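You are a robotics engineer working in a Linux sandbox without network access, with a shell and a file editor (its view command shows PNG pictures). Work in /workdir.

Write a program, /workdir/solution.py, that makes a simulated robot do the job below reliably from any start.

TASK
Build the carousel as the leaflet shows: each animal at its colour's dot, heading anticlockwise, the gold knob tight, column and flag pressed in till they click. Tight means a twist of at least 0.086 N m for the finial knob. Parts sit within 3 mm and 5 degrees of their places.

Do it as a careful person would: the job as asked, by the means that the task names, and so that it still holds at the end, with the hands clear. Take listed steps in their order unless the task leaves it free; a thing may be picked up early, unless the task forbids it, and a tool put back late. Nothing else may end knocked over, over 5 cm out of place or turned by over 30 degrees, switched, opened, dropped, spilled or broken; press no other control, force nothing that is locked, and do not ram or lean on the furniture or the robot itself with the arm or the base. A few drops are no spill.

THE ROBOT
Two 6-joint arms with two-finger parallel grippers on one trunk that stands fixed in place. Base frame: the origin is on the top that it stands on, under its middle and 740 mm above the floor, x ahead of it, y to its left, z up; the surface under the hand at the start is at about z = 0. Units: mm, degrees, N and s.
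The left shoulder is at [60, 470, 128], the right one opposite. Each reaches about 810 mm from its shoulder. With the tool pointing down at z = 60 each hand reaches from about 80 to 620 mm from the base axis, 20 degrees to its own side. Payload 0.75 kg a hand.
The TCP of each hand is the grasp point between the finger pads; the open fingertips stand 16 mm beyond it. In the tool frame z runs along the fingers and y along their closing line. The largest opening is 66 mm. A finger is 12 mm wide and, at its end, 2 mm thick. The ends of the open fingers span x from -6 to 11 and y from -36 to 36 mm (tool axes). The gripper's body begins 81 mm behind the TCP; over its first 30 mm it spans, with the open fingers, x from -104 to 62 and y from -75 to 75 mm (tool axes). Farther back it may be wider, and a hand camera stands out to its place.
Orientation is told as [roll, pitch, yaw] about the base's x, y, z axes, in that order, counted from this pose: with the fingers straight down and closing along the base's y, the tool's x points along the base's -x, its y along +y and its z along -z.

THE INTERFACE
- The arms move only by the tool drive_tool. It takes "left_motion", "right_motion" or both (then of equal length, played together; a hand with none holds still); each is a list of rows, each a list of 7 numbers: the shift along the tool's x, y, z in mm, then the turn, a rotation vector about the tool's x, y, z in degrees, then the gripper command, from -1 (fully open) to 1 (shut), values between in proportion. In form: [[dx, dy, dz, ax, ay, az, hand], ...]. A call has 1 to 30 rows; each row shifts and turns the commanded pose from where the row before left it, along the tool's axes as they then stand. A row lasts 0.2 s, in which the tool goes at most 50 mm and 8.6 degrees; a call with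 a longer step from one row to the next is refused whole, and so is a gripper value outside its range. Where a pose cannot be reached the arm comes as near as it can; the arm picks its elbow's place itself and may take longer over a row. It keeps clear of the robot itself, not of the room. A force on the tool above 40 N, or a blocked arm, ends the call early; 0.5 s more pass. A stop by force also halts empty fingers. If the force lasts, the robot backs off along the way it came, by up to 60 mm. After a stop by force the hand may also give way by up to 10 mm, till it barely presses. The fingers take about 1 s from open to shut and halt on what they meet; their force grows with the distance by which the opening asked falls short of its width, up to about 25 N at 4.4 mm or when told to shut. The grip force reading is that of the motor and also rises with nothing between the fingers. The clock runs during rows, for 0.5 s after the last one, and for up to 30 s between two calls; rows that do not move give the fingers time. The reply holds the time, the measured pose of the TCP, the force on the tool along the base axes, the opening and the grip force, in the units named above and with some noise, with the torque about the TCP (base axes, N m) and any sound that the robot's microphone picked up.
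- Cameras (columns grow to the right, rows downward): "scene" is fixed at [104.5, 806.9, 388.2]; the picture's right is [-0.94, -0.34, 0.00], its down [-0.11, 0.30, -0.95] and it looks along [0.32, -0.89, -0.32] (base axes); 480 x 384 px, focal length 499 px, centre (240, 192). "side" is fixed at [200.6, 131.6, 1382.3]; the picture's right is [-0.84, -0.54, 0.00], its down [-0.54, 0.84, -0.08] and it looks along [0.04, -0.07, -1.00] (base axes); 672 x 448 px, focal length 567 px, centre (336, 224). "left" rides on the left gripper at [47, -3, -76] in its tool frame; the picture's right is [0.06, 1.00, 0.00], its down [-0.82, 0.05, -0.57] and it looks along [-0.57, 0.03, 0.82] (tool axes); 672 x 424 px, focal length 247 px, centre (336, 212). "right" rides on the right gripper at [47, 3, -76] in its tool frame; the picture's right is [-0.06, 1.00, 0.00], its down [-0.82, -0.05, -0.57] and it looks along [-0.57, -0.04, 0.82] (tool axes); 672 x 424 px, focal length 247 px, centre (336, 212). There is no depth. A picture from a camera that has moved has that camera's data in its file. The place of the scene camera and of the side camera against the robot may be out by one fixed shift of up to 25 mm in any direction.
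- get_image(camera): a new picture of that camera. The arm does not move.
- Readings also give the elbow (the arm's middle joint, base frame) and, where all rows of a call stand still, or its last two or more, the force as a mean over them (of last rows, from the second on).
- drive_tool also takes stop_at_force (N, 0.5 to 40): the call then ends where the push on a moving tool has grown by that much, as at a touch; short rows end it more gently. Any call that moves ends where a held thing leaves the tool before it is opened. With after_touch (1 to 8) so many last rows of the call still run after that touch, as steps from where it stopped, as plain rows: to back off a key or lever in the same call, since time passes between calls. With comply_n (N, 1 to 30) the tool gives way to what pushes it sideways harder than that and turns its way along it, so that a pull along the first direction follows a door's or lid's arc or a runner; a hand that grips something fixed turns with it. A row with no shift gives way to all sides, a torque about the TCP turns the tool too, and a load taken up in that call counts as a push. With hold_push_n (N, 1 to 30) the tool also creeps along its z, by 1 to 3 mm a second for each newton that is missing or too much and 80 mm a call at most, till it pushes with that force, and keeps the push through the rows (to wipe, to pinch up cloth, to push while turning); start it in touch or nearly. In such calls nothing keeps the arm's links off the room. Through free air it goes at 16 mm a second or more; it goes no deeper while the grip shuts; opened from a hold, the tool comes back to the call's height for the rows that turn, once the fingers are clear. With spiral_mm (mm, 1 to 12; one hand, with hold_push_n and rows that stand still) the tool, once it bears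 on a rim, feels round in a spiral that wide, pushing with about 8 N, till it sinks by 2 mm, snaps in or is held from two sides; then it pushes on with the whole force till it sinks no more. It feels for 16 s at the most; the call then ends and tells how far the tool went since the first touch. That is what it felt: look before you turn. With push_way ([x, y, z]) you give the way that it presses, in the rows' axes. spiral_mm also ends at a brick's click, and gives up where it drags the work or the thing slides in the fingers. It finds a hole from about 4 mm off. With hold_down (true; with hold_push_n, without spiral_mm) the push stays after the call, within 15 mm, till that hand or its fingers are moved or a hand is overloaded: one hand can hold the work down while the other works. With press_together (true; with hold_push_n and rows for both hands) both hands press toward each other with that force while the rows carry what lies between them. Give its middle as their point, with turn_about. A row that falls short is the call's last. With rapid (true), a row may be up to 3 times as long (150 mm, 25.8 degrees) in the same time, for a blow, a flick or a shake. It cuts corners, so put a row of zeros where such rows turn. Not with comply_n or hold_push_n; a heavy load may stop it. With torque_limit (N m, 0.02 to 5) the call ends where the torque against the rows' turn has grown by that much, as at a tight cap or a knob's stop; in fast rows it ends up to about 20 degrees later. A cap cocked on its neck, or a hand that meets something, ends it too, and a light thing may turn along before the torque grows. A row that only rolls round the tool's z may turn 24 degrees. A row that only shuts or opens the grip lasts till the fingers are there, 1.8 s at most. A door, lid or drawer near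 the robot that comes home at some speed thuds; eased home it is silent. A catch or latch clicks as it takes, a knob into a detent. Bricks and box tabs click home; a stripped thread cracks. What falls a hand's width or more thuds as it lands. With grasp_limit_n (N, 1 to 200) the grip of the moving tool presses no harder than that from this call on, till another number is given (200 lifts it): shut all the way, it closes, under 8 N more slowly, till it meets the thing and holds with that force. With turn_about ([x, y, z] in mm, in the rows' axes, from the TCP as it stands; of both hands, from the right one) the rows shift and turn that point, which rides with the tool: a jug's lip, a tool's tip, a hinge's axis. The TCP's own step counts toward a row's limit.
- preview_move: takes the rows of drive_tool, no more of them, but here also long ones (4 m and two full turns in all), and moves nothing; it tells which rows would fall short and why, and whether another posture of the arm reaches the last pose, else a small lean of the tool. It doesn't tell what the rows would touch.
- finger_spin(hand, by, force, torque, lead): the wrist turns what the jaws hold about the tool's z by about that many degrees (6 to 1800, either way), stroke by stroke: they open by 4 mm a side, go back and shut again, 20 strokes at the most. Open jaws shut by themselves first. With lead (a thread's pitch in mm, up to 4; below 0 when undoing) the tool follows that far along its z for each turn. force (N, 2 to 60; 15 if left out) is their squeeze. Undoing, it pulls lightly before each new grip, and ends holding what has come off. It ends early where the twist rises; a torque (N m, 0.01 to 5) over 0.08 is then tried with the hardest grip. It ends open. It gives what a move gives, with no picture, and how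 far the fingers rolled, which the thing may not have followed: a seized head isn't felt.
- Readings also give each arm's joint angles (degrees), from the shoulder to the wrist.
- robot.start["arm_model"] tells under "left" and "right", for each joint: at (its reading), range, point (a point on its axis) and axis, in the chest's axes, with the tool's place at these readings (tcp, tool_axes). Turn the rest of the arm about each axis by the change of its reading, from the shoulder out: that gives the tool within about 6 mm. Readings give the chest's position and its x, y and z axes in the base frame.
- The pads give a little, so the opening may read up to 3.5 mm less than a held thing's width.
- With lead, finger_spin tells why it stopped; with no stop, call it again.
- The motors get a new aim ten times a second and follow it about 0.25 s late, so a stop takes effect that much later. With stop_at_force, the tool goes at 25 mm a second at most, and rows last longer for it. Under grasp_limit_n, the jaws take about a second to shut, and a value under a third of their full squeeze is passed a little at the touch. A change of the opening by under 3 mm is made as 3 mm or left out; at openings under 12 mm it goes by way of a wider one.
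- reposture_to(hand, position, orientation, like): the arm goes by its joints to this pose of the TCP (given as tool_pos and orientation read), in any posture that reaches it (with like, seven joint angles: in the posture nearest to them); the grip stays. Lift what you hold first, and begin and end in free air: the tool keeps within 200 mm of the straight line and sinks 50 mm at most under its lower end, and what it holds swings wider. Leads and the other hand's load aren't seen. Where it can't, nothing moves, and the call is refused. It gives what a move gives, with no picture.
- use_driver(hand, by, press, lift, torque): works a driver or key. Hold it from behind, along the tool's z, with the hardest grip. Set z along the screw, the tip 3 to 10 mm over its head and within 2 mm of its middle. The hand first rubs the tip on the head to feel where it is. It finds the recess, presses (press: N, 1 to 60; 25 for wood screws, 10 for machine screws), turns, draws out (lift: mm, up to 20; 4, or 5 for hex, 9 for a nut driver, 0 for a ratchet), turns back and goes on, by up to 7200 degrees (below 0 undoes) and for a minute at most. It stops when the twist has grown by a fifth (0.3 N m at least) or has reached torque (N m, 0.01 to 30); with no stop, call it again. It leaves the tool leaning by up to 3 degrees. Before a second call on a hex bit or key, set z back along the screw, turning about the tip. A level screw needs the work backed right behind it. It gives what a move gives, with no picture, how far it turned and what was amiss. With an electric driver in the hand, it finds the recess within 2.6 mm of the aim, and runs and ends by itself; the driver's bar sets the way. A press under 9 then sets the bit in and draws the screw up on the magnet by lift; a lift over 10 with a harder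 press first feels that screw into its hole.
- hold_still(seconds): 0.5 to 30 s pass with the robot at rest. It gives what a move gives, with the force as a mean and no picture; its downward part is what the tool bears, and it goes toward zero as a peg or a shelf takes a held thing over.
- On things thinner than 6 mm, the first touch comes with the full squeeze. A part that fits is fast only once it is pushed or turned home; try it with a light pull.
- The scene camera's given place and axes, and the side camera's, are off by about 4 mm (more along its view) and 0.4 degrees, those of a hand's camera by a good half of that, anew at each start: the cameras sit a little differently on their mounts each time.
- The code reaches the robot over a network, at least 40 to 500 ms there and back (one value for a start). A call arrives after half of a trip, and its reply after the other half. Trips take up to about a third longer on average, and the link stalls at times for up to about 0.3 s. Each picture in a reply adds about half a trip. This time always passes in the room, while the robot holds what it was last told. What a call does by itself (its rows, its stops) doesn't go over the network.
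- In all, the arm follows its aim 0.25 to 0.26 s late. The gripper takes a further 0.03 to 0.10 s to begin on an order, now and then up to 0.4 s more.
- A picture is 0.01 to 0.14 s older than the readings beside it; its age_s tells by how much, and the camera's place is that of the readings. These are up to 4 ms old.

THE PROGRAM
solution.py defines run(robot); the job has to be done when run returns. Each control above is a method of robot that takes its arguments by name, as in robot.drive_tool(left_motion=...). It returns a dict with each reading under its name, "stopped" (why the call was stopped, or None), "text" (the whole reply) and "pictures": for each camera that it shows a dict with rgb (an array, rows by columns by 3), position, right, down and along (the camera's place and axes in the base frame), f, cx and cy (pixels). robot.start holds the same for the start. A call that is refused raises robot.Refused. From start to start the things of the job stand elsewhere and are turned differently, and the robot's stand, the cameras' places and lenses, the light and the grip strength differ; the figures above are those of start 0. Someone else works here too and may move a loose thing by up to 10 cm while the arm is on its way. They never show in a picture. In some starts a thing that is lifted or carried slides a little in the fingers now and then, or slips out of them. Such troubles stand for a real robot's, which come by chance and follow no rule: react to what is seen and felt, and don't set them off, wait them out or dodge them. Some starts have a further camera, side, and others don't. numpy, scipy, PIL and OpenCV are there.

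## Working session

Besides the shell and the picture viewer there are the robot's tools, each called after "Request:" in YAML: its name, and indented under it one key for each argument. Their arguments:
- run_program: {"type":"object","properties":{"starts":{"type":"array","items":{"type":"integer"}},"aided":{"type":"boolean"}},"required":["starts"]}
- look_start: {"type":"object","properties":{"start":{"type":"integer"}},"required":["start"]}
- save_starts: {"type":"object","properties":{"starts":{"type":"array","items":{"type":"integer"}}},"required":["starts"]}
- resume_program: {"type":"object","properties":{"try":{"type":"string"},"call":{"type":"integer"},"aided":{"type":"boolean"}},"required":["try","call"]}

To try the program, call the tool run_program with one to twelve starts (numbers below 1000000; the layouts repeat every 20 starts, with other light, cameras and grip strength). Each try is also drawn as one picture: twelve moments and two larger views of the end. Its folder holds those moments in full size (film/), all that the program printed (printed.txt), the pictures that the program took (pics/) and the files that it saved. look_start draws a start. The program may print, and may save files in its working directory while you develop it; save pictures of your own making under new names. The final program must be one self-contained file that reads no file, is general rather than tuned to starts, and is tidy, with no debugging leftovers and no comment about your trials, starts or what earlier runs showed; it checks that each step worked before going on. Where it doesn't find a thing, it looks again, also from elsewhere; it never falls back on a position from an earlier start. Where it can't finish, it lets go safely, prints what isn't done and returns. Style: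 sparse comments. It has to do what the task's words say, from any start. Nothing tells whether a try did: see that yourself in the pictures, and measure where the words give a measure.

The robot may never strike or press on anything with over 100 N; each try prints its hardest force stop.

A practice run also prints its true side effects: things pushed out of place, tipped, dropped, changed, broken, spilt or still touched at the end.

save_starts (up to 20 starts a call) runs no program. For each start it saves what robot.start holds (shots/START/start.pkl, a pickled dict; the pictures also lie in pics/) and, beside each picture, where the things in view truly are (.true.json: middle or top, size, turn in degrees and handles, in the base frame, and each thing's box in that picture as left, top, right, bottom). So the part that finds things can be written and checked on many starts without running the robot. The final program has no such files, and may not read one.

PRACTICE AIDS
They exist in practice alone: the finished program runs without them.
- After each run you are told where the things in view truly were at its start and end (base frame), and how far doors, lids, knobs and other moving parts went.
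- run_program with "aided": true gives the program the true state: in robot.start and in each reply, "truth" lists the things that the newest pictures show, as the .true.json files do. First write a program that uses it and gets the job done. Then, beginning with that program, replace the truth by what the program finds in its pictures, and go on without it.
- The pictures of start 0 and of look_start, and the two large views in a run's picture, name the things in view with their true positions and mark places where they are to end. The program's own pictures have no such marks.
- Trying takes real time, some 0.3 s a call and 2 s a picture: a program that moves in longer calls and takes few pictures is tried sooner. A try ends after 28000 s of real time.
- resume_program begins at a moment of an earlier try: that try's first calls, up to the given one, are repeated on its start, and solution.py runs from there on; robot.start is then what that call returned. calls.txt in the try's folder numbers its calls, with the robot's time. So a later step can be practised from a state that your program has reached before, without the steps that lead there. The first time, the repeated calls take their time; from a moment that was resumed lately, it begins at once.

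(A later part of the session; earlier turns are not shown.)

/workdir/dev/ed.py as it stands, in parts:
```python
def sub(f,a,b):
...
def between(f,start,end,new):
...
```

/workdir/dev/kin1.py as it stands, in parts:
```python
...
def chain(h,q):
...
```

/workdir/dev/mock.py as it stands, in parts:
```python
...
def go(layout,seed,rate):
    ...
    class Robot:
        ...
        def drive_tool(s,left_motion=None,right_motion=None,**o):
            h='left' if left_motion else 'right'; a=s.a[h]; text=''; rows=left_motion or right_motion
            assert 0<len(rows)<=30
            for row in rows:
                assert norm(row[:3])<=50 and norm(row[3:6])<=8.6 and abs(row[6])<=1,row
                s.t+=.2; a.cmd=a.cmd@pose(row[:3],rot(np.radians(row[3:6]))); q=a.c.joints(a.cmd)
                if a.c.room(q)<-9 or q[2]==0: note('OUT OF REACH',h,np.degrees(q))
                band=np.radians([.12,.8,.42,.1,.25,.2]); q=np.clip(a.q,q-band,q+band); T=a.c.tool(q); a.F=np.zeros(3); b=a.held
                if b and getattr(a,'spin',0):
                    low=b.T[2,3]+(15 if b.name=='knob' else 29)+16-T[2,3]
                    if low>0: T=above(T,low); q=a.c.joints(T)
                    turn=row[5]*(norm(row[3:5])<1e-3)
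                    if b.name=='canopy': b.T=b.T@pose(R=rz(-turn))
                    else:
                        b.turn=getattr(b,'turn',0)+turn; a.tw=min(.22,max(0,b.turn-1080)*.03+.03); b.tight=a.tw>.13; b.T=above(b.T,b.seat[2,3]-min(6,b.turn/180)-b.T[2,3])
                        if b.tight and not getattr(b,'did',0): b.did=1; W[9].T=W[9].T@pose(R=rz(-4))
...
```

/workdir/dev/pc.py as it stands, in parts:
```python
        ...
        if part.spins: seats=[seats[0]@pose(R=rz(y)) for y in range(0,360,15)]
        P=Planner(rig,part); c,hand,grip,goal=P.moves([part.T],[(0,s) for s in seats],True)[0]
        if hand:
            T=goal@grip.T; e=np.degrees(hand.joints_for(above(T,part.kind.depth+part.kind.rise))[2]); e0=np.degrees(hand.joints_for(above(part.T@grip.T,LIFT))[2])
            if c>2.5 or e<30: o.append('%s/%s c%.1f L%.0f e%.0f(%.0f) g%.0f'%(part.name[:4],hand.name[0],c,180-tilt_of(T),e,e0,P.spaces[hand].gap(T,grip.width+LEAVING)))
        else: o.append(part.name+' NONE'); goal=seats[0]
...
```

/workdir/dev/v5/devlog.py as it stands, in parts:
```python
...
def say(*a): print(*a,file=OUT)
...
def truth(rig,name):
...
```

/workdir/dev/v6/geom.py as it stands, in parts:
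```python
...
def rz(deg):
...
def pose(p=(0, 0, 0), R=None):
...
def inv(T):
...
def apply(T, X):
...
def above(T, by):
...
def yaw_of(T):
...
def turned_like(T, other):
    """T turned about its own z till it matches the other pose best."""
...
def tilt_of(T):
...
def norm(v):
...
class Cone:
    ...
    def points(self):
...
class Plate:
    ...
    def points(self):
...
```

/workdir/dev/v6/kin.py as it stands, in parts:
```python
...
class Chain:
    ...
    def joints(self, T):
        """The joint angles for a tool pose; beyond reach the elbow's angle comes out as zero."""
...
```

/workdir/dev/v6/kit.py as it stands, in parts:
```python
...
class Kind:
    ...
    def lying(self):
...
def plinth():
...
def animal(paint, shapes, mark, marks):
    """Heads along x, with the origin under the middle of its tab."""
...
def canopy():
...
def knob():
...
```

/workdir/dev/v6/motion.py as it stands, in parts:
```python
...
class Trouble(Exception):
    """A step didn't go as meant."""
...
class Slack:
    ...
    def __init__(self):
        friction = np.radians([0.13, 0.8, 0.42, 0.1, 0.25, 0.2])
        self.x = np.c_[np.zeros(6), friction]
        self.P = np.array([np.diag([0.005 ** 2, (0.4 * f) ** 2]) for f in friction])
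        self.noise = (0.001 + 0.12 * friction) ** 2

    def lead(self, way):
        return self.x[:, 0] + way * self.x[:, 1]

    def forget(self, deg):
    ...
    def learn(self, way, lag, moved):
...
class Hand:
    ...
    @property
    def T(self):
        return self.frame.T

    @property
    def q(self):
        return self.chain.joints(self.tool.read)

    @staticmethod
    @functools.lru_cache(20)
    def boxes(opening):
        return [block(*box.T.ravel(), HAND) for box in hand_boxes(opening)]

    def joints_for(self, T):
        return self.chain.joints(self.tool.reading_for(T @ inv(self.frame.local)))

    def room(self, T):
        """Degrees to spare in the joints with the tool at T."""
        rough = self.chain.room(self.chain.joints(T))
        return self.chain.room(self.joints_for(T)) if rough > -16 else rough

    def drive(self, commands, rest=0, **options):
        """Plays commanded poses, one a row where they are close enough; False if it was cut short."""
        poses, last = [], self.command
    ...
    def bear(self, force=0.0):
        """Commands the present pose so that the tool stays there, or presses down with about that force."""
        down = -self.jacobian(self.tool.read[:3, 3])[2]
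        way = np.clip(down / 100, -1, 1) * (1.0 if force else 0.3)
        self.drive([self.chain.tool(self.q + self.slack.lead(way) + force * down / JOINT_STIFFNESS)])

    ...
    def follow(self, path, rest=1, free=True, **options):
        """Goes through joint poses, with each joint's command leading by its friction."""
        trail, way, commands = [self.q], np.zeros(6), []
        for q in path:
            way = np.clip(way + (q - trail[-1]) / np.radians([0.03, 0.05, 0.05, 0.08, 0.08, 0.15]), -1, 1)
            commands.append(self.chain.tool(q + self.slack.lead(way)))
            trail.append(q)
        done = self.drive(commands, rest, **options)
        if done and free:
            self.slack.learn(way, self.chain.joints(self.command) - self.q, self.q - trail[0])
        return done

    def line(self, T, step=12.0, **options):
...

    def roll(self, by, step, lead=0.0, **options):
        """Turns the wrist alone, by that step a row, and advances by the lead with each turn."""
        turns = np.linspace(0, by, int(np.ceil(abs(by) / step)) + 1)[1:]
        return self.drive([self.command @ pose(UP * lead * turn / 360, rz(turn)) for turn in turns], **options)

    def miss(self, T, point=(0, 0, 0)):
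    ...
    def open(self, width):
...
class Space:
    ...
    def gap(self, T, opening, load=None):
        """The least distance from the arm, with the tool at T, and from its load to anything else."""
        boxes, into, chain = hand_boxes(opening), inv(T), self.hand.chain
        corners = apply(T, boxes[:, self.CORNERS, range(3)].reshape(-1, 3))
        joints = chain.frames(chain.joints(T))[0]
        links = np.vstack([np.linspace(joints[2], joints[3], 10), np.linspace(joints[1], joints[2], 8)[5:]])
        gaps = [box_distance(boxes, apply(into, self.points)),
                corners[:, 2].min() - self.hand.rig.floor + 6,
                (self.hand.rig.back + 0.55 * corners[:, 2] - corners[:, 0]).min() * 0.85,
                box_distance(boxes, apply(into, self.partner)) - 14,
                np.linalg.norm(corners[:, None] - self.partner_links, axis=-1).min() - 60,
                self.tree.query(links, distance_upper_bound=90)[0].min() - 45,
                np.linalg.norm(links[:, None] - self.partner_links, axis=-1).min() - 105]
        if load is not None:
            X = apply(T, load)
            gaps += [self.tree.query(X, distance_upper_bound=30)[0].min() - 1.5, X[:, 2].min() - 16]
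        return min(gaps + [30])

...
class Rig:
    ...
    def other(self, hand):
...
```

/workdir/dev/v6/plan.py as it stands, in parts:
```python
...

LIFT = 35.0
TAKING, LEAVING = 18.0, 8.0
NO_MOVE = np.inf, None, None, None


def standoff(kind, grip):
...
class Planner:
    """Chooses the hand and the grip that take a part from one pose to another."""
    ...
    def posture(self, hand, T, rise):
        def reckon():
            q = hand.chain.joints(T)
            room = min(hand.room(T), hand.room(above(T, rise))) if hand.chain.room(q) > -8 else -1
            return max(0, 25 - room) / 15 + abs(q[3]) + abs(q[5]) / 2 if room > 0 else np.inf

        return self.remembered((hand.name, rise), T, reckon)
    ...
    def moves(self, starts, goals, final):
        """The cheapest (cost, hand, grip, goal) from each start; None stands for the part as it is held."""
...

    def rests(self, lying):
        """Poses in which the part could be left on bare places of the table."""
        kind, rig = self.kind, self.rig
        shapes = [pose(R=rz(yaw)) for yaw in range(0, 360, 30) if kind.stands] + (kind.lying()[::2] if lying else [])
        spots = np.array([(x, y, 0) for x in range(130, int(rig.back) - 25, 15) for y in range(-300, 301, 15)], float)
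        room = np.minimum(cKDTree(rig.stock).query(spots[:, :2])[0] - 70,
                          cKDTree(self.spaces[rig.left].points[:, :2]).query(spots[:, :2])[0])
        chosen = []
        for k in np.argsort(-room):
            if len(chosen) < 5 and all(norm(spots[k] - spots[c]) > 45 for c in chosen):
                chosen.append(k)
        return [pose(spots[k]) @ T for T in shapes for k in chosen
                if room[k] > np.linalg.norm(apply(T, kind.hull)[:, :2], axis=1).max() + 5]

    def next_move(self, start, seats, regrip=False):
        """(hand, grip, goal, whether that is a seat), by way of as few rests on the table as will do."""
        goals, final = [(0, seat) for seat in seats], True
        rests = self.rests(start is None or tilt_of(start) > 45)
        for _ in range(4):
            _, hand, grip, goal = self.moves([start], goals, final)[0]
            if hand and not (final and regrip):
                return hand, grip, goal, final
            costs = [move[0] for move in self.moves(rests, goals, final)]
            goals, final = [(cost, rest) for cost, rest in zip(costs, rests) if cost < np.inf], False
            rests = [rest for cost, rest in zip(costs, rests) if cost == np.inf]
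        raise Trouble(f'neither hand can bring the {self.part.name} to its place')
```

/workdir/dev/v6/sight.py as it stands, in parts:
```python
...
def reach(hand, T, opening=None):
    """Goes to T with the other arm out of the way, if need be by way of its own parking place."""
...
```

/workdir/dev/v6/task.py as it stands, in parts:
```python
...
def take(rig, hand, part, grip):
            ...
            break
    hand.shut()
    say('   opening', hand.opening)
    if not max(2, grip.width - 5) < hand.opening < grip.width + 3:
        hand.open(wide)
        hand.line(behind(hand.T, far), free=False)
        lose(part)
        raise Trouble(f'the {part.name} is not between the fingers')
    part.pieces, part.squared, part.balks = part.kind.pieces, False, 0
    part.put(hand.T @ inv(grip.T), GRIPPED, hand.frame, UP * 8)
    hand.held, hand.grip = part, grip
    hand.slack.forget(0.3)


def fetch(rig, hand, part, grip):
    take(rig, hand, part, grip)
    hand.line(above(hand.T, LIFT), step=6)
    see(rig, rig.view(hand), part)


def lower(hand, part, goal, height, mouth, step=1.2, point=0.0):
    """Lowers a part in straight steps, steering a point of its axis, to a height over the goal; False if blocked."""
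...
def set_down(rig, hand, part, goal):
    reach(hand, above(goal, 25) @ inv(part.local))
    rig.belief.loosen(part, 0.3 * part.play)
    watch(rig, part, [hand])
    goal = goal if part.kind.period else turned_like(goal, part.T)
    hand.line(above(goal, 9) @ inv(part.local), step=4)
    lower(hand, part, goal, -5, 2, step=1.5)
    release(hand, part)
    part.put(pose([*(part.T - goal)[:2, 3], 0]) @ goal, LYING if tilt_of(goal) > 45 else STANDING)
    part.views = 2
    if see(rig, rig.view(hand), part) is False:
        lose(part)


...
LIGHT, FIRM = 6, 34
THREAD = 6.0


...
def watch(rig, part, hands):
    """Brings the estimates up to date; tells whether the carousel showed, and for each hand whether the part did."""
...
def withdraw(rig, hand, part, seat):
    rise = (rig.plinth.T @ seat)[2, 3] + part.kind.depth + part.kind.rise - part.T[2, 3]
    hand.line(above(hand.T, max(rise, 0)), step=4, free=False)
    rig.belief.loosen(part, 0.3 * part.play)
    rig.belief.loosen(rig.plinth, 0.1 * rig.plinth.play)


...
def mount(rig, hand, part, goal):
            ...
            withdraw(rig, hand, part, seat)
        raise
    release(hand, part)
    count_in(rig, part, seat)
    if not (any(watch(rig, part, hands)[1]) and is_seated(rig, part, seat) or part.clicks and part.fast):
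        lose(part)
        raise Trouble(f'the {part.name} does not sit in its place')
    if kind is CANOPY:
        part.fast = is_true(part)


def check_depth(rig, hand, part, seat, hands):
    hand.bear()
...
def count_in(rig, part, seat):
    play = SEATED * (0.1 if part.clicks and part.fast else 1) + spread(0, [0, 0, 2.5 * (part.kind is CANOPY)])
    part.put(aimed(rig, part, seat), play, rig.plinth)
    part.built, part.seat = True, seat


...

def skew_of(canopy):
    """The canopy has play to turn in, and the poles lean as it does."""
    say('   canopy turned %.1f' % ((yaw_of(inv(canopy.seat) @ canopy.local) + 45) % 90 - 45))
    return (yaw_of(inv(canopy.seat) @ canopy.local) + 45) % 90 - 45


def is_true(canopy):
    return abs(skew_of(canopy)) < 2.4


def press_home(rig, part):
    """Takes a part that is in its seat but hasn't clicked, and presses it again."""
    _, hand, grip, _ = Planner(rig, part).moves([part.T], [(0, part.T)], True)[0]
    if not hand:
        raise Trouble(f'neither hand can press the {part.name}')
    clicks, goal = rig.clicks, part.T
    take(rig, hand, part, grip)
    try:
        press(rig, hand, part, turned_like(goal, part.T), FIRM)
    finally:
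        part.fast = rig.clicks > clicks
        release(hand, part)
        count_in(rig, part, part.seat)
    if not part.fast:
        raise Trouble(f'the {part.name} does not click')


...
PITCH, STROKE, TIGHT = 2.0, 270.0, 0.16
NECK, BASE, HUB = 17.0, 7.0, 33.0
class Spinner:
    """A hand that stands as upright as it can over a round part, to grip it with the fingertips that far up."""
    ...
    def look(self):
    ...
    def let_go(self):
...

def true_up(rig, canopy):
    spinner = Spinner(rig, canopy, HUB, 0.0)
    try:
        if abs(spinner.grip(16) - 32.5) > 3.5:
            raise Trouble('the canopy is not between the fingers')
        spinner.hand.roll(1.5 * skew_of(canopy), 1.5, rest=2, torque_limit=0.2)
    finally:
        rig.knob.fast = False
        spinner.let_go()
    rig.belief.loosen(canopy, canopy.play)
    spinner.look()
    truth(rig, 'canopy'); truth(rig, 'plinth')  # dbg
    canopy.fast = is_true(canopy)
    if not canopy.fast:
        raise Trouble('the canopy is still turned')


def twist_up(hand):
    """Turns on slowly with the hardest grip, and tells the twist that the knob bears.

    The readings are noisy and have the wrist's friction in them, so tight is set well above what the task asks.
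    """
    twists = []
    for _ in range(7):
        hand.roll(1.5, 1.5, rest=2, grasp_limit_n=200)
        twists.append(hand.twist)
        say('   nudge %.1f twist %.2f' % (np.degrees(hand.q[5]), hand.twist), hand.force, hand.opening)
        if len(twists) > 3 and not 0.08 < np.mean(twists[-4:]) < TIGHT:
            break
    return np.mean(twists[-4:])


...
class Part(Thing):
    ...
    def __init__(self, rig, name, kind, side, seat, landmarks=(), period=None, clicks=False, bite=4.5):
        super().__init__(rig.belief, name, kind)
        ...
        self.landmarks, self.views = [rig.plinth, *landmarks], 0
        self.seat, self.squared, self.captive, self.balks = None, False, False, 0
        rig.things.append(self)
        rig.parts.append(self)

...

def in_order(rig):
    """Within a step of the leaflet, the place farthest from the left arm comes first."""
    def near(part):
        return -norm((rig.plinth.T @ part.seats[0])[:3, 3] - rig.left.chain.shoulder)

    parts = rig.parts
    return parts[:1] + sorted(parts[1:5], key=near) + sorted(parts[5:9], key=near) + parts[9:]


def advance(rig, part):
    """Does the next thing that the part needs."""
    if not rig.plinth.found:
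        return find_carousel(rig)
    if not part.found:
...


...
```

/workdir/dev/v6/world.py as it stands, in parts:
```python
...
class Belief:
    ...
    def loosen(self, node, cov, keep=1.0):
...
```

```bash
cd /workdir/dev; export OMP_NUM_THREADS=1 OPENBLAS_NUM_THREADS=1; cat > /tmp/e.py <<'E'
from ed import *
f='motion.py'
sub(f,'''        friction = np.radians([0.13, 0.8, 0.42, 0.1, 0.25, 0.2])
        self.x = np.c_[np.zeros(6), friction]''','''        friction = np.radians([0.13, 0.9, 0.42, 0.1, 0.25, 0.2])
        self.x = np.c_[np.zeros(6), friction]''')
sub(f,'''    def lead(self, way):
        return self.x[:, 0] + way * self.x[:, 1]
''','''    @staticmethod
    def sag(way, q):
        """The shoulder's load, and with it its friction, grows as the arm stretches out."""
        return np.radians(0.6 * way[1] - 0.9) * (np.sin(q[1]) - 0.35) * np.eye(6)[1]

    def lead(self, way, q):
        return self.x[:, 0] + way * self.x[:, 1] + self.sag(way, q)
''')
sub(f,'self.q + self.slack.lead(way) + force','self.q + self.slack.lead(way, self.q) + force')
sub(f,'q + self.slack.lead(way)))','q + self.slack.lead(way, q)))')
sub(f,'self.slack.learn(way, self.chain.joints(self.command) - self.q, self.q - trail[0])',
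      'lag = self.chain.joints(self.command) - self.q\n            self.slack.learn(way, lag - self.slack.sag(way, self.q), self.q - trail[0])')
sub(f,'''    def roll(self, by''','''    def rise(self, by, step, free=True):
        """Goes straight up, and makes sure of the height."""
        T = above(self.T, by)
        for again in range(4):
            self.line(T, step, free=free or again > 0)
            if self.miss(T)[2] < 5:
                break

    def roll(self, by''')
sub(f,'X[:, 2].min() - 16]','X[:, 2].min() - 24]')

f='plan.py'
sub(f,'LIFT = 35.0\n','LIFT = 40.0\n')
sub(f,'NO_MOVE = np.inf, None, None, None\n','NO_MOVE = np.inf, None, None, None\nEASY, DETOUR = 8.0, 1.5\n')
sub(f,'''            return max(0, 25 - room) / 15 + abs(q[3]) + abs(q[5]) / 2 if room > 0 else np.inf
''','''            if room <= 0:
                return np.inf
            elbow = np.degrees(hand.joints_for(above(T, rise - 14))[2])
            return max(0, 25 - room) / 15 + (max(0, 32 - elbow) / 5) ** 2 + abs(q[3]) + abs(q[5]) / 2
''')
between(f,'    def rests(self, lying):','    def next_move','''    def rests(self, lying):
        """Poses in which the part could be left: on bare places of the table, or else where it was at first."""
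        kind, rig, turns = self.kind, self.rig, [pose(R=rz(yaw)) for yaw in range(0, 360, 30)]
        shapes = turns * kind.stands + kind.lying()[::2] * lying
        spots = np.array([(x, y, 0) for x in range(130, int(rig.back) - 25, 15) for y in range(-300, 301, 15)], float)
        room = np.minimum(cKDTree(rig.stock).query(spots[:, :2])[0] - 70,
                          cKDTree(self.spaces[rig.left].points[:, :2]).query(spots[:, :2])[0])
        chosen = []
        for k in np.argsort(-room):
            if len(chosen) < 5 and all(norm(spots[k] - spots[c]) > 45 for c in chosen):
                chosen.append(k)
        homes = [] if kind.stands or self.part.home is None else [self.part.home @ turn for turn in turns]
        return homes + [pose(spots[k]) @ T for T in shapes for k in chosen
                        if room[k] > np.linalg.norm(apply(T, kind.hull)[:, :2], axis=1).max() + 5]

    def holes(self, goals):
        """A pole can wait for another grip in the seat of another pole; the (cost from there on, pose) of those."""
        holes = [self.rig.plinth.T @ other.seats[0] for other in self.rig.parts
                 if other.kind is self.kind and other is not self.part and not other.built]
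        return [(move[0] + DETOUR, hole @ pose(R=rz(yaw)))
                for move, hole in zip(self.moves(holes, goals, True), holes) for yaw in range(0, 360, 15)]

''')
s=open(f).read(); i=s.index('    def next_move')
open(f,'w').write(s[:i]+'''    def next_move(self, start, seats, regrip=False):
        """(hand, grip, goal, whether that is a seat), by way of other places only where that is much easier."""
        goals = [(0, seat) for seat in seats]
        best, final = NO_MOVE if regrip else self.moves([start], goals, True)[0], True
        if best[0] > EASY / 2:
            best = min(best, self.moves([start], self.holes(goals), True)[0], key=lambda move: move[0])
        rests = self.rests(start is None or bool(tilt_of(start) > 45))
        for stops in range(3):
            if best[0] < (np.inf if stops else EASY):
                break
            costs = [move[0] + DETOUR for move in self.moves(rests, goals, stops == 0)]
            goals = [(cost, rest) for cost, rest in zip(costs, rests) if cost < np.inf]
            rests = [rest for cost, rest in zip(costs, rests) if cost == np.inf]
            move = self.moves([start], goals, False)[0]
            if move[0] < best[0]:
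                best, final = move, False
        if not best[1]:
            raise Trouble(f'neither hand can bring the {self.part.name} to its place')
        return *best[1:], final
''')

f='task.py'
sub(f,'''    part.pieces, part.squared, part.balks = part.kind.pieces, False, 0
''','''    part.home = part.T if part.home is None else part.home
    part.pieces, part.squared, part.balks = part.kind.pieces, False, 0
''')
sub(f,"    hand.line(above(hand.T, LIFT), step=6)\n","    hand.rise(LIFT, 6)\n")
sub(f,'''    reach(hand, above(goal, 25) @ inv(part.local))
    rig.belief.loosen(part, 0.3 * part.play)
    watch(rig, part, [hand])
    goal = goal if part.kind.period else turned_like(goal, part.T)
    hand.line(above(goal, 9) @ inv(part.local), step=4)
    lower(hand, part, goal, -5, 2, step=1.5)
''','''    mouth = 2 if part.kind.stands or tilt_of(goal) > 45 else part.kind.depth + 4
    reach(hand, above(goal, mouth + 23) @ inv(part.local))
    rig.belief.loosen(part, 0.3 * part.play)
    watch(rig, part, [hand])
    goal = goal if part.kind.period else turned_like(goal, part.T)
    hand.line(above(goal, mouth + 7) @ inv(part.local), step=4)
    lower(hand, part, goal, -5, mouth, step=1.5)
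''')
sub(f,"    hand.line(above(hand.T, max(rise, 0)), step=4, free=False)\n","    hand.rise(max(rise, 0), 4, free=False)\n")
sub(f,"    part.built, part.seat = True, seat\n","""    part.built = bool(norm((seat - part.seats[0])[:2, 3]) < 5)
    part.seat = seat if part.built else None
""")
sub(f,"        self.seat, self.squared, self.captive, self.balks = None, False, False, 0\n","        self.seat, self.home, self.squared, self.captive, self.balks = None, None, False, False, 0\n")
between(f,'def in_order(rig):','def advance','''def in_order(rig):
    """Within a step of the leaflet, the place farthest from the left arm comes first."""
    def near(seats):
        return -norm((rig.plinth.T @ seats[0])[:3, 3] - rig.left.chain.shoulder)

    animals = sorted(rig.parts[1:5], key=lambda animal: near(animal.seats))
    poles = sorted(rig.parts[5:9], key=lambda pole: norm(pole.middle - rig.right.chain.shoulder))
    for pole, seats in zip(poles, sorted([pole.seats for pole in poles], key=near)):
        pole.seats = seats
    return rig.parts[:1] + animals + poles + rig.parts[9:]


''')
between(f,'def skew_of(canopy):','def press_home','''def skew_of(canopy):
    """The canopy has play to turn in, and the poles lean as it does."""
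    skew = (yaw_of(inv(canopy.seat) @ canopy.local) + 45) % 90 - 45
    say('   canopy turned %.1f' % skew)
    return skew


def is_true(rig, canopy):
    return abs(skew_of(canopy)) < 3.6 if rig.knob.fast else abs(skew_of(canopy) - DRAG) < 2.2


''')
sub(f,"        part.fast = is_true(part)\n\n\ndef check_depth","        part.fast = is_true(rig, part)\n\n\ndef check_depth")
sub(f,"            part.fast = is_true(part)\n","            part.fast = is_true(rig, part)\n")
sub(f,"THREAD = 6.0\n","THREAD, DRAG = 6.0, 1.0\n")
between(f,'def true_up(rig, canopy):','def twist_up','''def slacken(rig, knob):
    spinner = Spinner(rig, knob, NECK, 45.0)
    try:
        spinner.grip(200)
        spinner.hand.roll(-90, 5, PITCH)
    finally:
        knob.fast = False
        spinner.let_go()
    rig.belief.loosen(rig.canopy, rig.canopy.play)
    spinner.look()


def true_up(rig, canopy):
    """Turns the canopy to a little past its place, as the knob will drag it back."""
    if rig.knob.fast:
        slacken(rig, rig.knob)
    spinner = Spinner(rig, canopy, HUB, 0.0)
    try:
        if abs(spinner.grip(16) - 32.5) > 3.5:
            raise Trouble('the canopy is not between the fingers')
        spinner.hand.roll(1.2 * (skew_of(canopy) - DRAG), 1.5, rest=2, torque_limit=0.2)
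    finally:
        spinner.let_go()
    rig.belief.loosen(canopy, canopy.play)
    spinner.look()
    truth(rig, 'canopy'); truth(rig, 'plinth')  # dbg
    canopy.fast = is_true(rig, canopy)
    if not canopy.fast:
        raise Trouble('the canopy is still turned')


''')
sub('mock.py',"band=np.radians([.12,.8,.42,.1,.25,.2]); q=np.clip(a.q,q-band,q+band)","M=np.sin(q[1])-.35; band=np.radians([.12,.95+.6*M,.42,.1,.25,.2]); q=q+np.radians([0,.2+.9*M,0,0,0,0]); q=np.clip(a.q,q-band,q+band)")
sub('pc.py',"P=Planner(rig,part); c,hand,grip,goal=P.moves([part.T],[(0,s) for s in seats],True)[0]","""P=Planner(rig,part); h,_,g,fin=P.next_move(part.T,seats)
        if not fin or norm((g-seats[0])[:2,3])>5: o.append('VIA %s %s %s'%(part.name,h.name[0],np.round(g[:3,3])))
        c,hand,grip,goal=P.moves([part.T],[(0,s) for s in seats],True)[0]""")
sub('pc.py',"if c>2.5 or e<30:","if c>6.5 or e<26 or part.name=='pole' and c>3:")
E
PYTHONPATH=. python3 /tmp/e.py && python3 build.py geom kin kit world motion sight plan task devlog xm && (python3 pc.py "range(0,10)" > /tmp/p1.txt &  python3 pc.py "range(10,20)" > /tmp/p2.txt; wait; cat /tmp/p1.txt /tmp/p2.txt)
```

```text
0 pole/l c3.0 L20 e46(95) g7 | knob/r c2.8 L10 e26(128) g9
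1 pole/l c3.0 L20 e47(98) g7
2 pole/l c3.5 L20 e30(98) g7
3 pole/l c3.4 L20 e37(98) g7
4 
5 cano/r c2.6 L20 e25(110) g15
6 pole/l c3.1 L20 e53(98) g7
7 
8 VIA pole l [296. -34.  22.] | pole/l c5.7 L20 e22(93) g7
9 VIA elephant l [190.  90.   0.] | elep/l c11.6 L40 e18(114) g7
10 elep/l c6.8 L25 e32(129) g4
11 
12 pole/l c3.1 L20 e35(94) g7
13 VIA turtle l [ 130. -150.    0.] | turt/l c9.2 L55 e25(127) g17 | pole/r c3.8 L50 e66(35) g30
14 
15 
16 turt/l c6.6 L40 e24(123) g9 | cano/r c1.5 L10 e24(107) g15
17 VIA elephant l [205.  45.   0.] | elephant NONE
18 pole/l c3.3 L20 e36(98) g7
19 
```

```bash
cd /workdir/dev; export OMP_NUM_THREADS=1 OPENBLAS_NUM_THREADS=1; (timeout 560 python3 mock.py 8,13 > /tmp/p1.txt 2>&1 &  timeout 560 python3 mock.py 9,10 > /tmp/p2.txt 2>&1; wait; cat /tmp/p1.txt /tmp/p2.txt); grep "^plan" /tmp/mock/8_0/out.txt | sed -n 11,26p
```

```text
the carousel is built
layout 8 seed 0 t=1475 calls 867 cpu 137 seated 12 fast 3 knocks 0
     stance knob left 6
     stance knob left 6
     stance canopy left 3
     stance knob left 6
the carousel is built
layout 13 seed 0 t=1463 calls 838 cpu 180 seated 12 fast 3 knocks 0
     stance knob right 0
     stance knob right 0
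     stance canopy right 0
     stance knob right 0
the carousel is built
layout 9 seed 0 t=1472 calls 853 cpu 174 seated 12 fast 3 knocks 0
     stance knob left 1
     stance knob left 0
     stance canopy left 0
     stance knob left 0
the carousel is built
layout 10 seed 0 t=1407 calls 826 cpu 124 seated 12 fast 3 knocks 0
     stance knob right 0
     stance knob right 0
     stance canopy right 0
     stance knob right 0
plan tiger left held True [356.82  69.88  22.  ] lean 40 t=416
plan pole left fetch True [296.38 -34.19  22.  ] lean 20 t=470
plan pole left held True [296.38 -34.19  22.  ] lean 20 t=504
plan pole right fetch True [402.19 -41.59  22.  ] lean 20 t=558
plan pole right held True [402.18 -41.59  22.  ] lean 20 t=582
plan pole left fetch True [296.36 -34.2   22.  ] lean 20 t=637
plan pole left held True [296.36 -34.2   22.  ] lean 20 t=661
plan pole left fetch True [409.6  64.2  22. ] lean 20 t=711
plan pole left held True [409.6  64.2  22. ] lean 20 t=733
plan pole left fetch True [303.76  71.6   22.  ] lean 20 t=791
plan pole left held True [303.76  71.6   22.  ] lean 20 t=818
plan canopy right fetch True [352.98  15.01 126.  ] lean 20 t=917
plan canopy right held True [352.98  15.02 126.  ] lean 20 t=933
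plan knob right fetch True [352.96  14.92 171.6 ] lean 20 t=1002
plan knob right held True [352.96  14.92 171.6 ] lean 20 t=1024
plan flag right fetch True [352.91  14.79 181.64] lean 30 t=1393
```

```bash
cd /workdir/dev; cat build.py; cat geom.py
```

```text
"python3 build.py [dev files...] : joins the modules into ../solution.py"
import sys,re
def body(f):
    s=open(f).read()
    return re.sub(r'^from (geom|kin|kit|world|motion|sight|plan|task|devlog) import \*\n+','',s,flags=re.M).strip('\n')
open('../solution.py','w').write('\n\n\n'.join(body(f+'.py') for f in sys.argv[1:])+'\n')
import functools
import itertools

import cv2
import numpy as np
from scipy.sparse.csgraph import dijkstra
from scipy.spatial import ConvexHull, cKDTree
from scipy.spatial.transform import Rotation

UP = np.array([0.0, 0.0, 1.0])
DOWN_POSE = np.diag([-1.0, 1.0, -1.0])


# ---------------------------------------------------------------- poses

def rot(vec):
    return cv2.Rodrigues(np.asarray(vec, float))[0]


def rotvec(R):
    return Rotation.from_matrix(R).as_rotvec()


def rz(deg):
    return rot(UP * np.radians(deg))


def pose(p=(0, 0, 0), R=None):
    T = np.eye(4)
    T[:3, 3] = p
    if R is not None:
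        T[:3, :3] = R
    return T


def inv(T):
    return pose(-T[:3, :3].T @ T[:3, 3], T[:3, :3].T)


def apply(T, X):
    return np.asarray(X, float) @ T[:3, :3].T + T[:3, 3]


def nudge(T, d):
    """T shifted by d[:3] and turned about its own origin by d[3:], in the outer axes."""
    return pose(T[:3, 3] + d[:3], rot(d[3:]) @ T[:3, :3])


def between(A, B):
    """The nudge that takes A to B."""
    return np.r_[B[:3, 3] - A[:3, 3], rotvec(B[:3, :3] @ A[:3, :3].T)]


def blend(A, B, share):
    return nudge(A, between(A, B) * share)


def above(T, by):
    return pose(UP * by) @ T


def behind(T, by):
    return T @ pose(-UP * by)


def leaning(p, heading, lean):
    """A tool pose whose camera faces the heading, with the fingers swung that way by the lean."""
    return pose(p, rz(heading) @ rot([0, -np.radians(lean), 0]) @ DOWN_POSE)


def yaw_of(T):
    return np.degrees(np.arctan2(T[1, 0] - T[0, 1], T[0, 0] + T[1, 1]))


def turned_like(T, other):
    """T turned about its own z till it matches the other pose best."""
    return T @ pose(R=rz(yaw_of(inv(T) @ other)))


def tilt_of(T):
    return np.degrees(np.arccos(np.clip(T[2, 2], -1, 1)))


def wrap(deg, period=360.0):
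    return (deg + period / 2) % period - period / 2


def polar(r, deg):
    a = np.radians(deg)
    return np.stack([r * np.cos(a), r * np.sin(a)], -1)


def unit(v):
    return v / np.maximum(np.linalg.norm(v, axis=-1, keepdims=True), 1e-9)


def norm(v):
    return float(np.linalg.norm(v))


def apart(A, B, mm, deg):
    """How far two poses differ, in steps of that shift or that turn."""
    d = between(A, B)
    return max(norm(d[:3]) / mm, np.degrees(norm(d[3:])) / deg)


def spread(mm, deg):
    """The covariance of a nudge with these standard deviations."""
    return np.diag(np.r_[np.broadcast_to(mm, 3), np.radians(np.broadcast_to(deg, 3))] ** 2)


# ---------------------------------------------------------------- solids

def slab(o, D, lo, hi):
    with np.errstate(divide='ignore', invalid='ignore'):
        a, b = (lo - o) / D, (hi - o) / D
    return np.minimum(a, b), np.maximum(a, b)


class Cone:
    """A frustum along z, perhaps with painted sectors: (count, first middle, width, paint)."""

    def __init__(self, r0, r1, z0, z1, paint, at=(0, 0), sectors=None):
        self.r0, self.r1, self.z0, self.z1 = r0, r1, z0, z1
        self.paint, self.sectors = paint, sectors
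        self.at = np.array([at[0], at[1], 0.0])
        self.slope = (r1 - r0) / (z1 - z0)
        self.middle = self.at + UP * (z0 + z1) / 2
        self.size = np.hypot(max(r0, r1), (z1 - z0) / 2)

    def hit(self, o, D):
        o = o - self.at
        ta, tb = slab(o[2], D[:, 2], self.z0, self.z1)
        r, dr = self.r0 + self.slope * (o[2] - self.z0), self.slope * D[:, 2]
        a = D[:, 0] ** 2 + D[:, 1] ** 2 - dr ** 2
        b = D[:, :2] @ o[:2] - r * dr
        c = o[:2] @ o[:2] - r * r
        with np.errstate(divide='ignore', invalid='ignore'):
            t = (-b - np.sqrt(b * b - a * c)) / a
            t = np.where(a * ta * ta + 2 * b * ta + c <= 0, ta, t)
            return np.where((t >= ta) & (t <= tb) & (t > 0), t, np.inf)

    def paint_at(self, X):
        if not self.sectors:
            return self.paint
        count, first, width, paint = self.sectors
        off = wrap(np.degrees(np.arctan2(X[:, 1], X[:, 0])) - first, 360 / count)
        return np.where(abs(off) < width / 2, paint, self.paint)

    def points(self):
        n = int(np.hypot(self.z1 - self.z0, self.r1 - self.r0) / 4) + 2
        rings = zip(np.linspace(self.r0, self.r1, n), np.linspace(self.z0, self.z1, n))
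        return self.at + [[*polar(r, a), z] for r, z in rings for a in np.arange(0, 360, 360 / max(6, int(1.5 * r)))]

    def curves(self, o, step):
        out = []
        for r, z in [(self.r0, self.z0), (self.r1, self.z1)][int(self.z1 - self.z0 < 0.3):]:
            a = np.linspace(0, 360, max(12, int(6.3 * r / step)), endpoint=False)
            out.append((np.c_[polar(r, a), z + 0 * a], np.c_[polar(1, a + 90), 0 * a]))
        n = int(np.hypot(self.z1 - self.z0, self.r1 - self.r0) / step + 0.5)
        if n:
            z = self.z0 + (np.arange(n) + 0.5) / n * (self.z1 - self.z0)
            r = self.r0 + self.slope * (z - self.z0)
            o = o - self.at
            c = (self.r0 + self.slope * (o[2] - self.z0)) / max(norm(o[:2]), 1e-6)
            sides = []
            if abs(c) < 1:
                sides = list(np.degrees(np.arctan2(o[1], o[0]) + np.arccos(c) * np.array([1, -1])))
            if self.sectors:
                count, first, width, _ = self.sectors
                sides += [first + k * 360 / count + s * width / 2 for k in range(count) for s in (1, -1)]
            for a in sides:
                out.append((np.c_[polar(r, a), z], np.tile(unit(np.r_[polar(self.slope, a), 1]), (n, 1))))
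        return np.vstack([x for x, _ in out]) + self.at, np.vstack([t for _, t in out])


class Plate:
    """A polygon (further loops are holes) drawn out from lo to hi; axes names its u, v and depth."""
    FINE = 4

    def __init__(self, loops, lo, hi, paint, axes='xyz'):
        self.loops = [np.array(loop, float).reshape(-1, 2) for loop in loops]
        self.paint = paint
        self.M = np.eye(3)[['xyz'.index(a) for a in axes]]
        self.lo = np.r_[self.loops[0].min(0), lo]
        self.hi = np.r_[self.loops[0].max(0), hi]
        self.middle = (self.lo + self.hi) / 2 @ self.M
        self.size = norm(self.hi - self.lo) / 2
        w, h = ((self.hi - self.lo)[:2] * self.FINE + 2).astype(int)
        self.mask = np.zeros((h, w), np.uint8)
        cv2.fillPoly(self.mask, [np.rint((p - self.lo[:2]) * self.FINE).astype(np.int32) for p in self.loops], 1)

    def hit(self, o, D):
        o, D = self.M @ o, D @ self.M.T
        ta, tb = slab(o, D, self.lo, self.hi)
        ta, tb = ta.max(1), tb.min(1)
        out = np.full(len(D), np.inf)
        k = np.flatnonzero((ta <= tb) & (ta > 0))
        t = ta[k, None] + (tb - ta)[k, None] * np.linspace(0, 1, 12)
        uv = np.rint((o[:2] - self.lo[:2] + t[..., None] * D[k, None, :2]) * self.FINE).astype(int)
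        out[k] = np.where(self.mask[uv[..., 1], uv[..., 0]], t, np.inf).min(1)
        return out

    def paint_at(self, X):
        return self.paint

    def points(self):
        loop = self.loops[0]
        rim = np.vstack([np.linspace(a, b, int(norm(b - a) / 4) + 2)[1:] for a, b in zip(loop, np.roll(loop, -1, 0))])
        inner = np.argwhere(self.mask[::28, ::28])[:, ::-1] * 28 / self.FINE + self.lo[:2]
        depths = np.linspace(self.lo[2], self.hi[2], int((self.hi[2] - self.lo[2]) / 6) + 2)
        return np.array([[*p, w] for p in np.vstack([rim, inner]) for w in depths]) @ self.M

    def curves(self, o, step):
        X, T = [], []
        o, depth = self.M @ o, self.hi[2] - self.lo[2]
        for loop in self.loops:
            side = np.roll(loop, -1, 0) - loop
            length = np.linalg.norm(side, axis=1)
            ends = np.cumsum(length)
            s = np.linspace(0, ends[-1], max(12, int(ends[-1] / step)), endpoint=False) + step / 3
            k = np.searchsorted(ends, s % ends[-1])
            along = s % ends[-1] - (ends - length)[k]
            way = unit(side)
            sharp = (way * np.roll(way, 1, 0)).sum(1) < 0.7
            keep = ~(sharp[k] & (along < 1) | np.roll(sharp, -1)[k] & (length[k] - along < 1))
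            P = (loop[k] + way[k] * along[:, None])[keep]
            for w in [self.lo[2], self.hi[2]][int(depth < 0.3):]:
                X.append(np.c_[P, np.full(len(P), w)])
                T.append(np.c_[way[k][keep], np.zeros(len(P))])
            facing = side[:, 0] * (o[1] - loop[:, 1]) > side[:, 1] * (o[0] - loop[:, 0])
            n = int(depth / step)
            for corner in loop[facing != np.roll(facing, 1)] if n else []:
                X.append(np.c_[np.tile(corner, (n, 1)), self.lo[2] + (np.arange(n) + 0.5) / n * depth])
                T.append(np.tile(UP, (n, 1)))
        return np.vstack(X) @ self.M, np.vstack(T) @ self.M


def rect(x0, x1, y0, y1):
    return np.array([[x0, y0], [x1, y0], [x1, y1], [x0, y1]], float)


def block(x0, x1, y0, y1, z0, z1, paint):
    return Plate([rect(x0, x1, y0, y1)], z0, z1, paint)


def oval(u, v, a, b=None):
    return polar(1.003, np.linspace(0, 360, 32, endpoint=False)) * [a, b or a] + [u, v]


def bar(u0, v0, u1, v1, r):
    half = np.degrees(np.arctan2(v1 - v0, u1 - u0)) + np.linspace(-90, 90, 9)
    return np.vstack([polar(r, half) + [u1, v1], polar(r, half + 180) + [u0, v0]])
```

```bash
cd /workdir/dev; sed -n '1,/^class Thing/p' world.py; sed -n '/^class View/,$p' world.py
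```

```text
from kit import *


# ---------------------------------------------------------------- estimate

def skew(v):
    return np.array([[0, -v[2], v[1]], [v[2], 0, -v[0]], [-v[1], v[0], 0]])


def twists_at(p, R):
    """Twists, taken at the base's origin, of shifts along and turns about the axes R at p."""
    return np.block([[R, skew(p) @ R], [np.zeros((3, 3)), R]])


class Belief:
    """One Gaussian over the errors of the arms, the cameras and the things' poses."""

    def __init__(self):
        self.P = np.zeros((0, 0))
        self.nodes = []

    def add(self, node, cov):
        n = len(self.P)
        node.cols = slice(n, n + len(cov))
        self.P = np.pad(self.P, (0, len(cov)))
        self.nodes.append(node)
        self.loosen(node, cov)

    def loosen(self, node, cov, keep=1.0):
        self.P[node.cols] *= keep
        self.P[:, node.cols] *= keep
        self.P[node.cols, node.cols] += cov

    def step(self, dx):
        for node in self.nodes:
            node.shift(dx[node.cols])

    def slope(self, thing, other):
        """How the thing, seen from the other, is nudged by each unknown."""
        J = np.zeros((6, len(self.P)))
        thing.add_twists(J, 1)
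        if other:
            other.add_twists(J, -1)
        J[:3] -= skew(thing.T[:3, 3]) @ J[3:]
        return J

    def doubt(self, thing, other, loose=()):
        """The covariance of the thing as seen from the other, with the play of these things added."""
        G = self.slope(thing, other)
        return G @ self.P @ G.T + sum(G[:, node.cols] @ node.play @ G[:, node.cols].T for node in loose)

    def update(self, thing, other, T, info):
        """Takes in that the thing is at T as seen from the other, with that information matrix."""
        start = other.T
        seen, total = inv(start) @ T, np.zeros(len(self.P))
        for _ in range(3):
            turn = np.kron(np.eye(2), other.T[:3, :3] @ start[:3, :3].T)
            G, L = self.slope(thing, other), turn @ info @ turn.T
            K = self.P @ G.T @ np.linalg.solve(np.eye(6) + L @ G @ self.P @ G.T, L)
            dx = K @ (between(thing.T, other.T @ seen) + G @ total) - total
            self.step(dx)
            total += dx
        self.P -= K @ G @ self.P
        self.P = (self.P + self.P.T) / 2


class Node:
    """A frame with an uncertain pose in its parent's frame."""

    def __init__(self, belief, cov, local=None, parent=None):
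        self.belief, self.parent = belief, parent
        self.local = np.eye(4) if local is None else local
        belief.add(self, cov)

    @property
    def T(self):
        return self.parent.T @ self.local if self.parent else self.local

    def shift(self, d):
        self.local = nudge(self.local, d)

    def add_twists(self, J, sign):
        if self.parent:
            self.parent.add_twists(J, sign)
        J[:, self.cols] += sign * twists_at(self.T[:3, 3], self.parent.T[:3, :3] if self.parent else np.eye(3))


class Tool:
    """A hand's true pose: its reading, put right for joint offsets, sag and the arm's seat."""

    def __init__(self, belief, chain):
        self.chain, self.x = chain, np.zeros(14)
        self.read = self.known = None
        belief.add(self, np.diag(np.r_[np.radians([2.5] * 6 + [1.0] * 5), 1.0, 1.0, 1.0] ** 2))

    def model(self, read):
        q = self.chain.joints(read)
        points, axes, _ = self.chain.frames(q)
        lever = np.cross(axes, apply(read, [-10, 0, -120]) - points)[:, 2] / 1000
        gains = np.c_[np.eye(6), np.diag(lever)[:, 1:5], np.eye(6)[1] * np.sin(q[1]) * 0.3]
        bent = self.chain.frames(q + gains @ self.x[:11])
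        T = pose(self.x[11:]) @ bent[2] @ inv(self.chain.tool(q)) @ read
        return T, np.c_[np.r_[np.cross(bent[0], bent[1]).T, bent[1].T] @ gains, np.eye(6)[:, :3]]

    def reading_for(self, T):
        read = T
        for _ in range(3):
            read = read @ inv(self.model(read)[0]) @ T
        return read

    def set(self, read):
        self.read, self.known = read, None

    @property
    def T(self):
        self.known = self.known or self.model(self.read)
        return self.known[0]

    def shift(self, d):
        self.x, self.known = self.x + d, None

    def add_twists(self, J, sign):
        self.known = self.known or self.model(self.read)
        J[:, self.cols] += sign * self.known[1]


class Thing(Node):
class View:
    def __init__(self, picture, node):
        self.rgb = np.asarray(picture['rgb'], np.float32)
        self.light = 255 * (self.rgb / 255) ** GAMMA
        self.soft = cv2.GaussianBlur(np.log(self.rgb + 12), (0, 0), 1.2)
        self.f, self.centre = picture['f'], np.array([picture['cx'], picture['cy']]) - 0.5
        self.corner = np.array(self.rgb.shape[1::-1]) - 1
        self.node, self.covered = node, None

    def project(self, X):
        Y = apply(inv(self.node.T), X)
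        return Y[..., :2] / np.maximum(Y[..., 2:], 1) * self.f + self.centre

    def shows(self, uv, border=4):
        return (uv > border).all(-1) & (uv < self.corner - border).all(-1)

    def cover(self, bodies):
        """Marks what these bodies take up of the picture."""
        grid = np.stack(np.meshgrid(*[np.arange(0, n + 4, 4) for n in self.corner]), -1)
        who = cast(bodies, self.node.T[:3, 3], self.rays(grid.reshape(-1, 2)))[2]
        self.covered = (who >= 0).reshape(grid.shape[:2])

    def free(self, uv):
        cell = np.clip(uv / 4 + 0.5, 0, self.corner // 4).astype(int)
        return self.shows(uv) & ~self.covered[cell[..., 1], cell[..., 0]]

    def rays(self, uv):
        return unit(np.c_[(uv - self.centre) / self.f, np.ones(len(uv))]) @ self.node.T[:3, :3].T

    def slopes(self, X, n, origin):
        """Pixels that the points move along n as their body is nudged about the origin."""
        C = self.node.T
        Y = apply(inv(C), X)
        g = np.c_[n, -(n * Y[:, :2]).sum(1) / Y[:, 2]] * (self.f / Y[:, 2:]) @ C[:3, :3].T
        return np.c_[g, np.cross(X - origin, g)]


class Prospect(View):
    """What a camera would take in from another pose."""

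    def __init__(self, view, T):
        self.f, self.centre, self.corner = view.f, view.centre, view.corner
        self.node, self.T = self, T


def sample(image, uv):
    flat = uv.reshape(-1, uv.shape[-2], 2).astype(np.float32)
    out = cv2.remap(image, flat, None, cv2.INTER_LINEAR, borderMode=cv2.BORDER_REPLICATE)
    return out.reshape(uv.shape[:-1] + (3,))


def cast(bodies, eye, D):
    """Depth, paint and number of the body that each ray meets first."""
    depth, paint, who = np.full(len(D), np.inf), np.full(len(D), ANY), np.full(len(D), -1)
    for i, (pieces, T) in enumerate(bodies):
        o, rays = apply(inv(T), eye), D @ T[:3, :3]
        m = np.array([piece.middle for piece in pieces]) - o
        near = np.maximum(m @ rays.T, 0) ** 2 > ((m * m).sum(1) - [piece.size ** 2 for piece in pieces])[:, None]
        for j in np.flatnonzero(near.any(1)):
            k = np.flatnonzero(near[j])
            t = pieces[j].hit(o, rays[k])
            nearer = t < depth[k]
            k = k[nearer]
            depth[k], who[k] = t[nearer], i
            paint[k] = pieces[j].paint_at(o + rays[k] * depth[k, None])
    return depth, paint, who


def edge_weight(count):
    """What one of so many border points tells, in pixels to the power of -2."""
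    return 1 / (0.3 ** 2 * (2 + count / 40))


class Edges:
    """Points on those colour borders of a body that a view should show."""

    def __init__(self, view, pieces, T, others, side=1.5, gap=3.5, border=4):
        eye = view.node.T[:3, 3]
        o = apply(inv(T), eye)
        curves = [p.curves(o, max(1.0, gap * norm(p.middle - o) / view.f)) for p in pieces if p.paint not in VAGUE]
        X, way = np.vstack([c[0] for c in curves]), np.vstack([c[1] for c in curves])
        uv = view.project(apply(T, X))
        k = view.shows(uv, border)
        X, uv = X[k], uv[k]
        W = apply(T, X)
        n = unit(view.project(apply(T, X + 0.1 * way[k])) - uv)[:, ::-1] * [-1, 1]
        across = np.array([-side, side, 0, -side - 3, side + 3])
        rays = view.rays((uv[:, None] + across[:, None] * n[:, None]).reshape(-1, 2))
        depth, paint, who = [a.reshape(-1, 5) for a in cast([(pieces, T)] + others, eye, rays)]
        nearer = np.linalg.norm(W - eye, axis=1)[:, None] - depth
        k = (who[:, :2] == 0).any(1) & (nearer[:, 2] < 2.5) & ~((who != 0) & (nearer > 4))[:, :2].any(1)
        k &= ~((paint == HAND) & (who != 0)).any(1)
        self.weights, size = contrast(paint[:, 0], paint[:, 1])
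        k &= size > 0.2
        self.X, self.n, self.weights = X[k], n[k], self.weights[k] / size[k, None]
        self.backed = (who[k, :2] >= 0).all(1)

    def __len__(self):
        return len(self.X)

    def strength(self, view, uv, k, side):
        step = sample(view.soft, uv + side * self.n[k]) - sample(view.soft, uv - side * self.n[k])
        return np.clip((step * self.weights[k]).sum(-1), -0.4, 0.7)

    def few(self, count):
        return np.linspace(0, len(self) - 1, min(count, len(self))).astype(int)

    def match(self, view, uv, span):
        """Offsets along the normals to the borders that the picture shows, and where there is one."""
        s = np.arange(-span - 3, span + 3.1, 0.5)
        line = uv[:, None] + s[:, None] * self.n[:, None]
        along = (self.n[:, ::-1] * [-1, 1])[:, None]
        C = sum(sample(view.light, line + j * along) for j in (-1, 0, 1)) / 3
        level = (np.log(255 * (C / 255) ** (1 / GAMMA) + 12) * self.weights[:, None]).sum(-1)
        step, s = level[:, 9:-3] - level[:, 3:-9], s[6:-6]
        peak = np.pad((step[:, 1:-1] >= step[:, :-2]) & (step[:, 1:-1] > step[:, 2:]), ((0, 0), (1, 1)))
        score = (peak & (step > 0.25)) * np.minimum(step, 0.7) * np.exp(-0.5 * (s / (0.8 * span)) ** 2)
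        j, rows = score.argmax(1), np.arange(len(uv))
        window = C[rows[:, None], j[:, None] + np.arange(2, 11)]
        window = window - window[:, :1]
        mix = (window * window[:, -1:]).sum(-1) / np.maximum((window[:, -1:] ** 2).sum(-1), 0.01)
        return s[j] + 2.25 - 0.5 * np.clip(mix, -0.1, 1.1).sum(1), score[rows, j] > 0


class Fit:
    """A body's pose in one view, found from a guess and its covariance."""
    FLOOR = spread(0.12, 0.08)

    def __init__(self, view, pieces, guess, doubt, others, rng):
        self.T, self.quality = guess, 0.0
        edges = Edges(view, pieces, self.T, others)
        self.count = len(edges)
        if self.count < 12:
            return
        prior = np.linalg.inv(doubt)
        self.grope(view, edges, doubt, rng)
        for i, span in enumerate((6, 5, 4, 3, 2.5, 2, 2)):
            if i in (2, 5) and apart(drawn, self.T, 0.5, 1) > 1 or i == 0:
                edges, drawn = Edges(view, pieces, self.T, others), self.T
            self.count = len(edges)
            if self.count < 12:
                return
            W = apply(self.T, edges.X)
            offset, found = edges.match(view, view.project(W), span)
            J, d = view.slopes(W, edges.n, self.T[:3, 3]), np.zeros(6)
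            for scale in (span / 2, span / 4, span / 4):
                w = found / (1 + ((offset - J @ d) / scale) ** 2) ** 2 * edge_weight(self.count)
                info, pull = J.T @ (w[:, None] * J), J.T @ (w * offset)
                d = np.linalg.solve(info + prior, pull + prior @ between(self.T, guess))
            origin, self.T = self.T, nudge(self.T, d)
        self.edges, self.good = edges, found & (abs(offset - J @ d) < 0.9)
        self.quality = self.good.mean()
        self.seen = nudge(origin, np.linalg.solve(info + 0.01 * prior, pull + 0.01 * prior @ d))
        self.info = info
        self.blur(self.FLOOR)

    def blur(self, cov):
        self.info = np.linalg.solve(np.eye(6) + self.info @ cov, self.info)

    @property
    def merit(self):
        return self.quality * self.count / (self.count + 8)

    def grope(self, view, edges, doubt, rng):
        """Tries random poses within the doubt, ever closer round the best so far."""
        k = edges.few(90)
        root, guess = np.linalg.cholesky(doubt), self.T
        arm = edges.X[k] @ guess[:3, :3].T
        blur = np.sqrt(np.mean((view.slopes(arm + guess[:3, 3], edges.n[k], guess[:3, 3]) @ root) ** 2) * 6)
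        best, scale = np.zeros(6), 1.3
        while blur * scale > 1.5:
            z = best + scale * np.r_[np.zeros((1, 6)), rng.normal(size=(int(min(2500, 150 * blur * scale)), 6))]
            d = z @ root.T
            X = guess[:3, 3] + d[:, None, :3] + arm @ Rotation.from_rotvec(d[:, 3:]).as_matrix().transpose(0, 2, 1)
            uv = view.project(X)
            score = (edges.strength(view, uv, k, np.clip(0.4 * blur * scale, 2, 3.5)) * view.shows(uv)).mean(1)
            best, scale = z[np.argmax(score - 0.003 * (z * z).sum(1))], scale * 0.45
        self.T = nudge(guess, root @ best)


def scan(view, pieces, rests, centre, reach, keep):
    """The likeliest poses within reach of a centre, for the given ways to rest."""
    hits, count = [], int(np.ceil(reach / 60))
    tile = 2 * reach / count
    shifts = np.array([(x, y, 0) for x, y in itertools.product(np.arange(-tile / 2, tile / 2, 3.5), repeat=2)])
    for ij in itertools.product(np.arange(count) - (count - 1) / 2, repeat=2):
        middle = centre + tile * np.r_[ij, 0]
        near = shifts[on_table(middle + shifts) & view.shows(view.project(middle + shifts), -40)]
        for rest in rests if len(near) else []:
            T = pose(middle) @ rest
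            edges = Edges(view, pieces, T, [], side=2, gap=5, border=-120)
            if len(edges) < 10:
                continue
            k = edges.few(50)
            uv = view.project(apply(T, edges.X[k]) + near[:, None])
            free = view.free(uv)
            score = (edges.strength(view, uv, k, 2.5) * free).sum(1) / (0.5 * free.sum(1) + 0.5 * len(k) + 6)
            for _ in range(2):
                hits.append((score.max(), pose(near[score.argmax()]) @ T))
                score[np.linalg.norm(near - near[score.argmax()], axis=1) < 25] = -1
    best = []
    for _, T in sorted(hits, key=lambda hit: -hit[0])[:200]:
        if len(best) < keep and all(apart(T, B, 12, 20) > 1 for B in best):
            best.append(T)
    return best


def on_table(X):
    return (X[..., 0] > 60) & (X[..., 0] < 500) & (abs(X[..., 1]) < 620)
```

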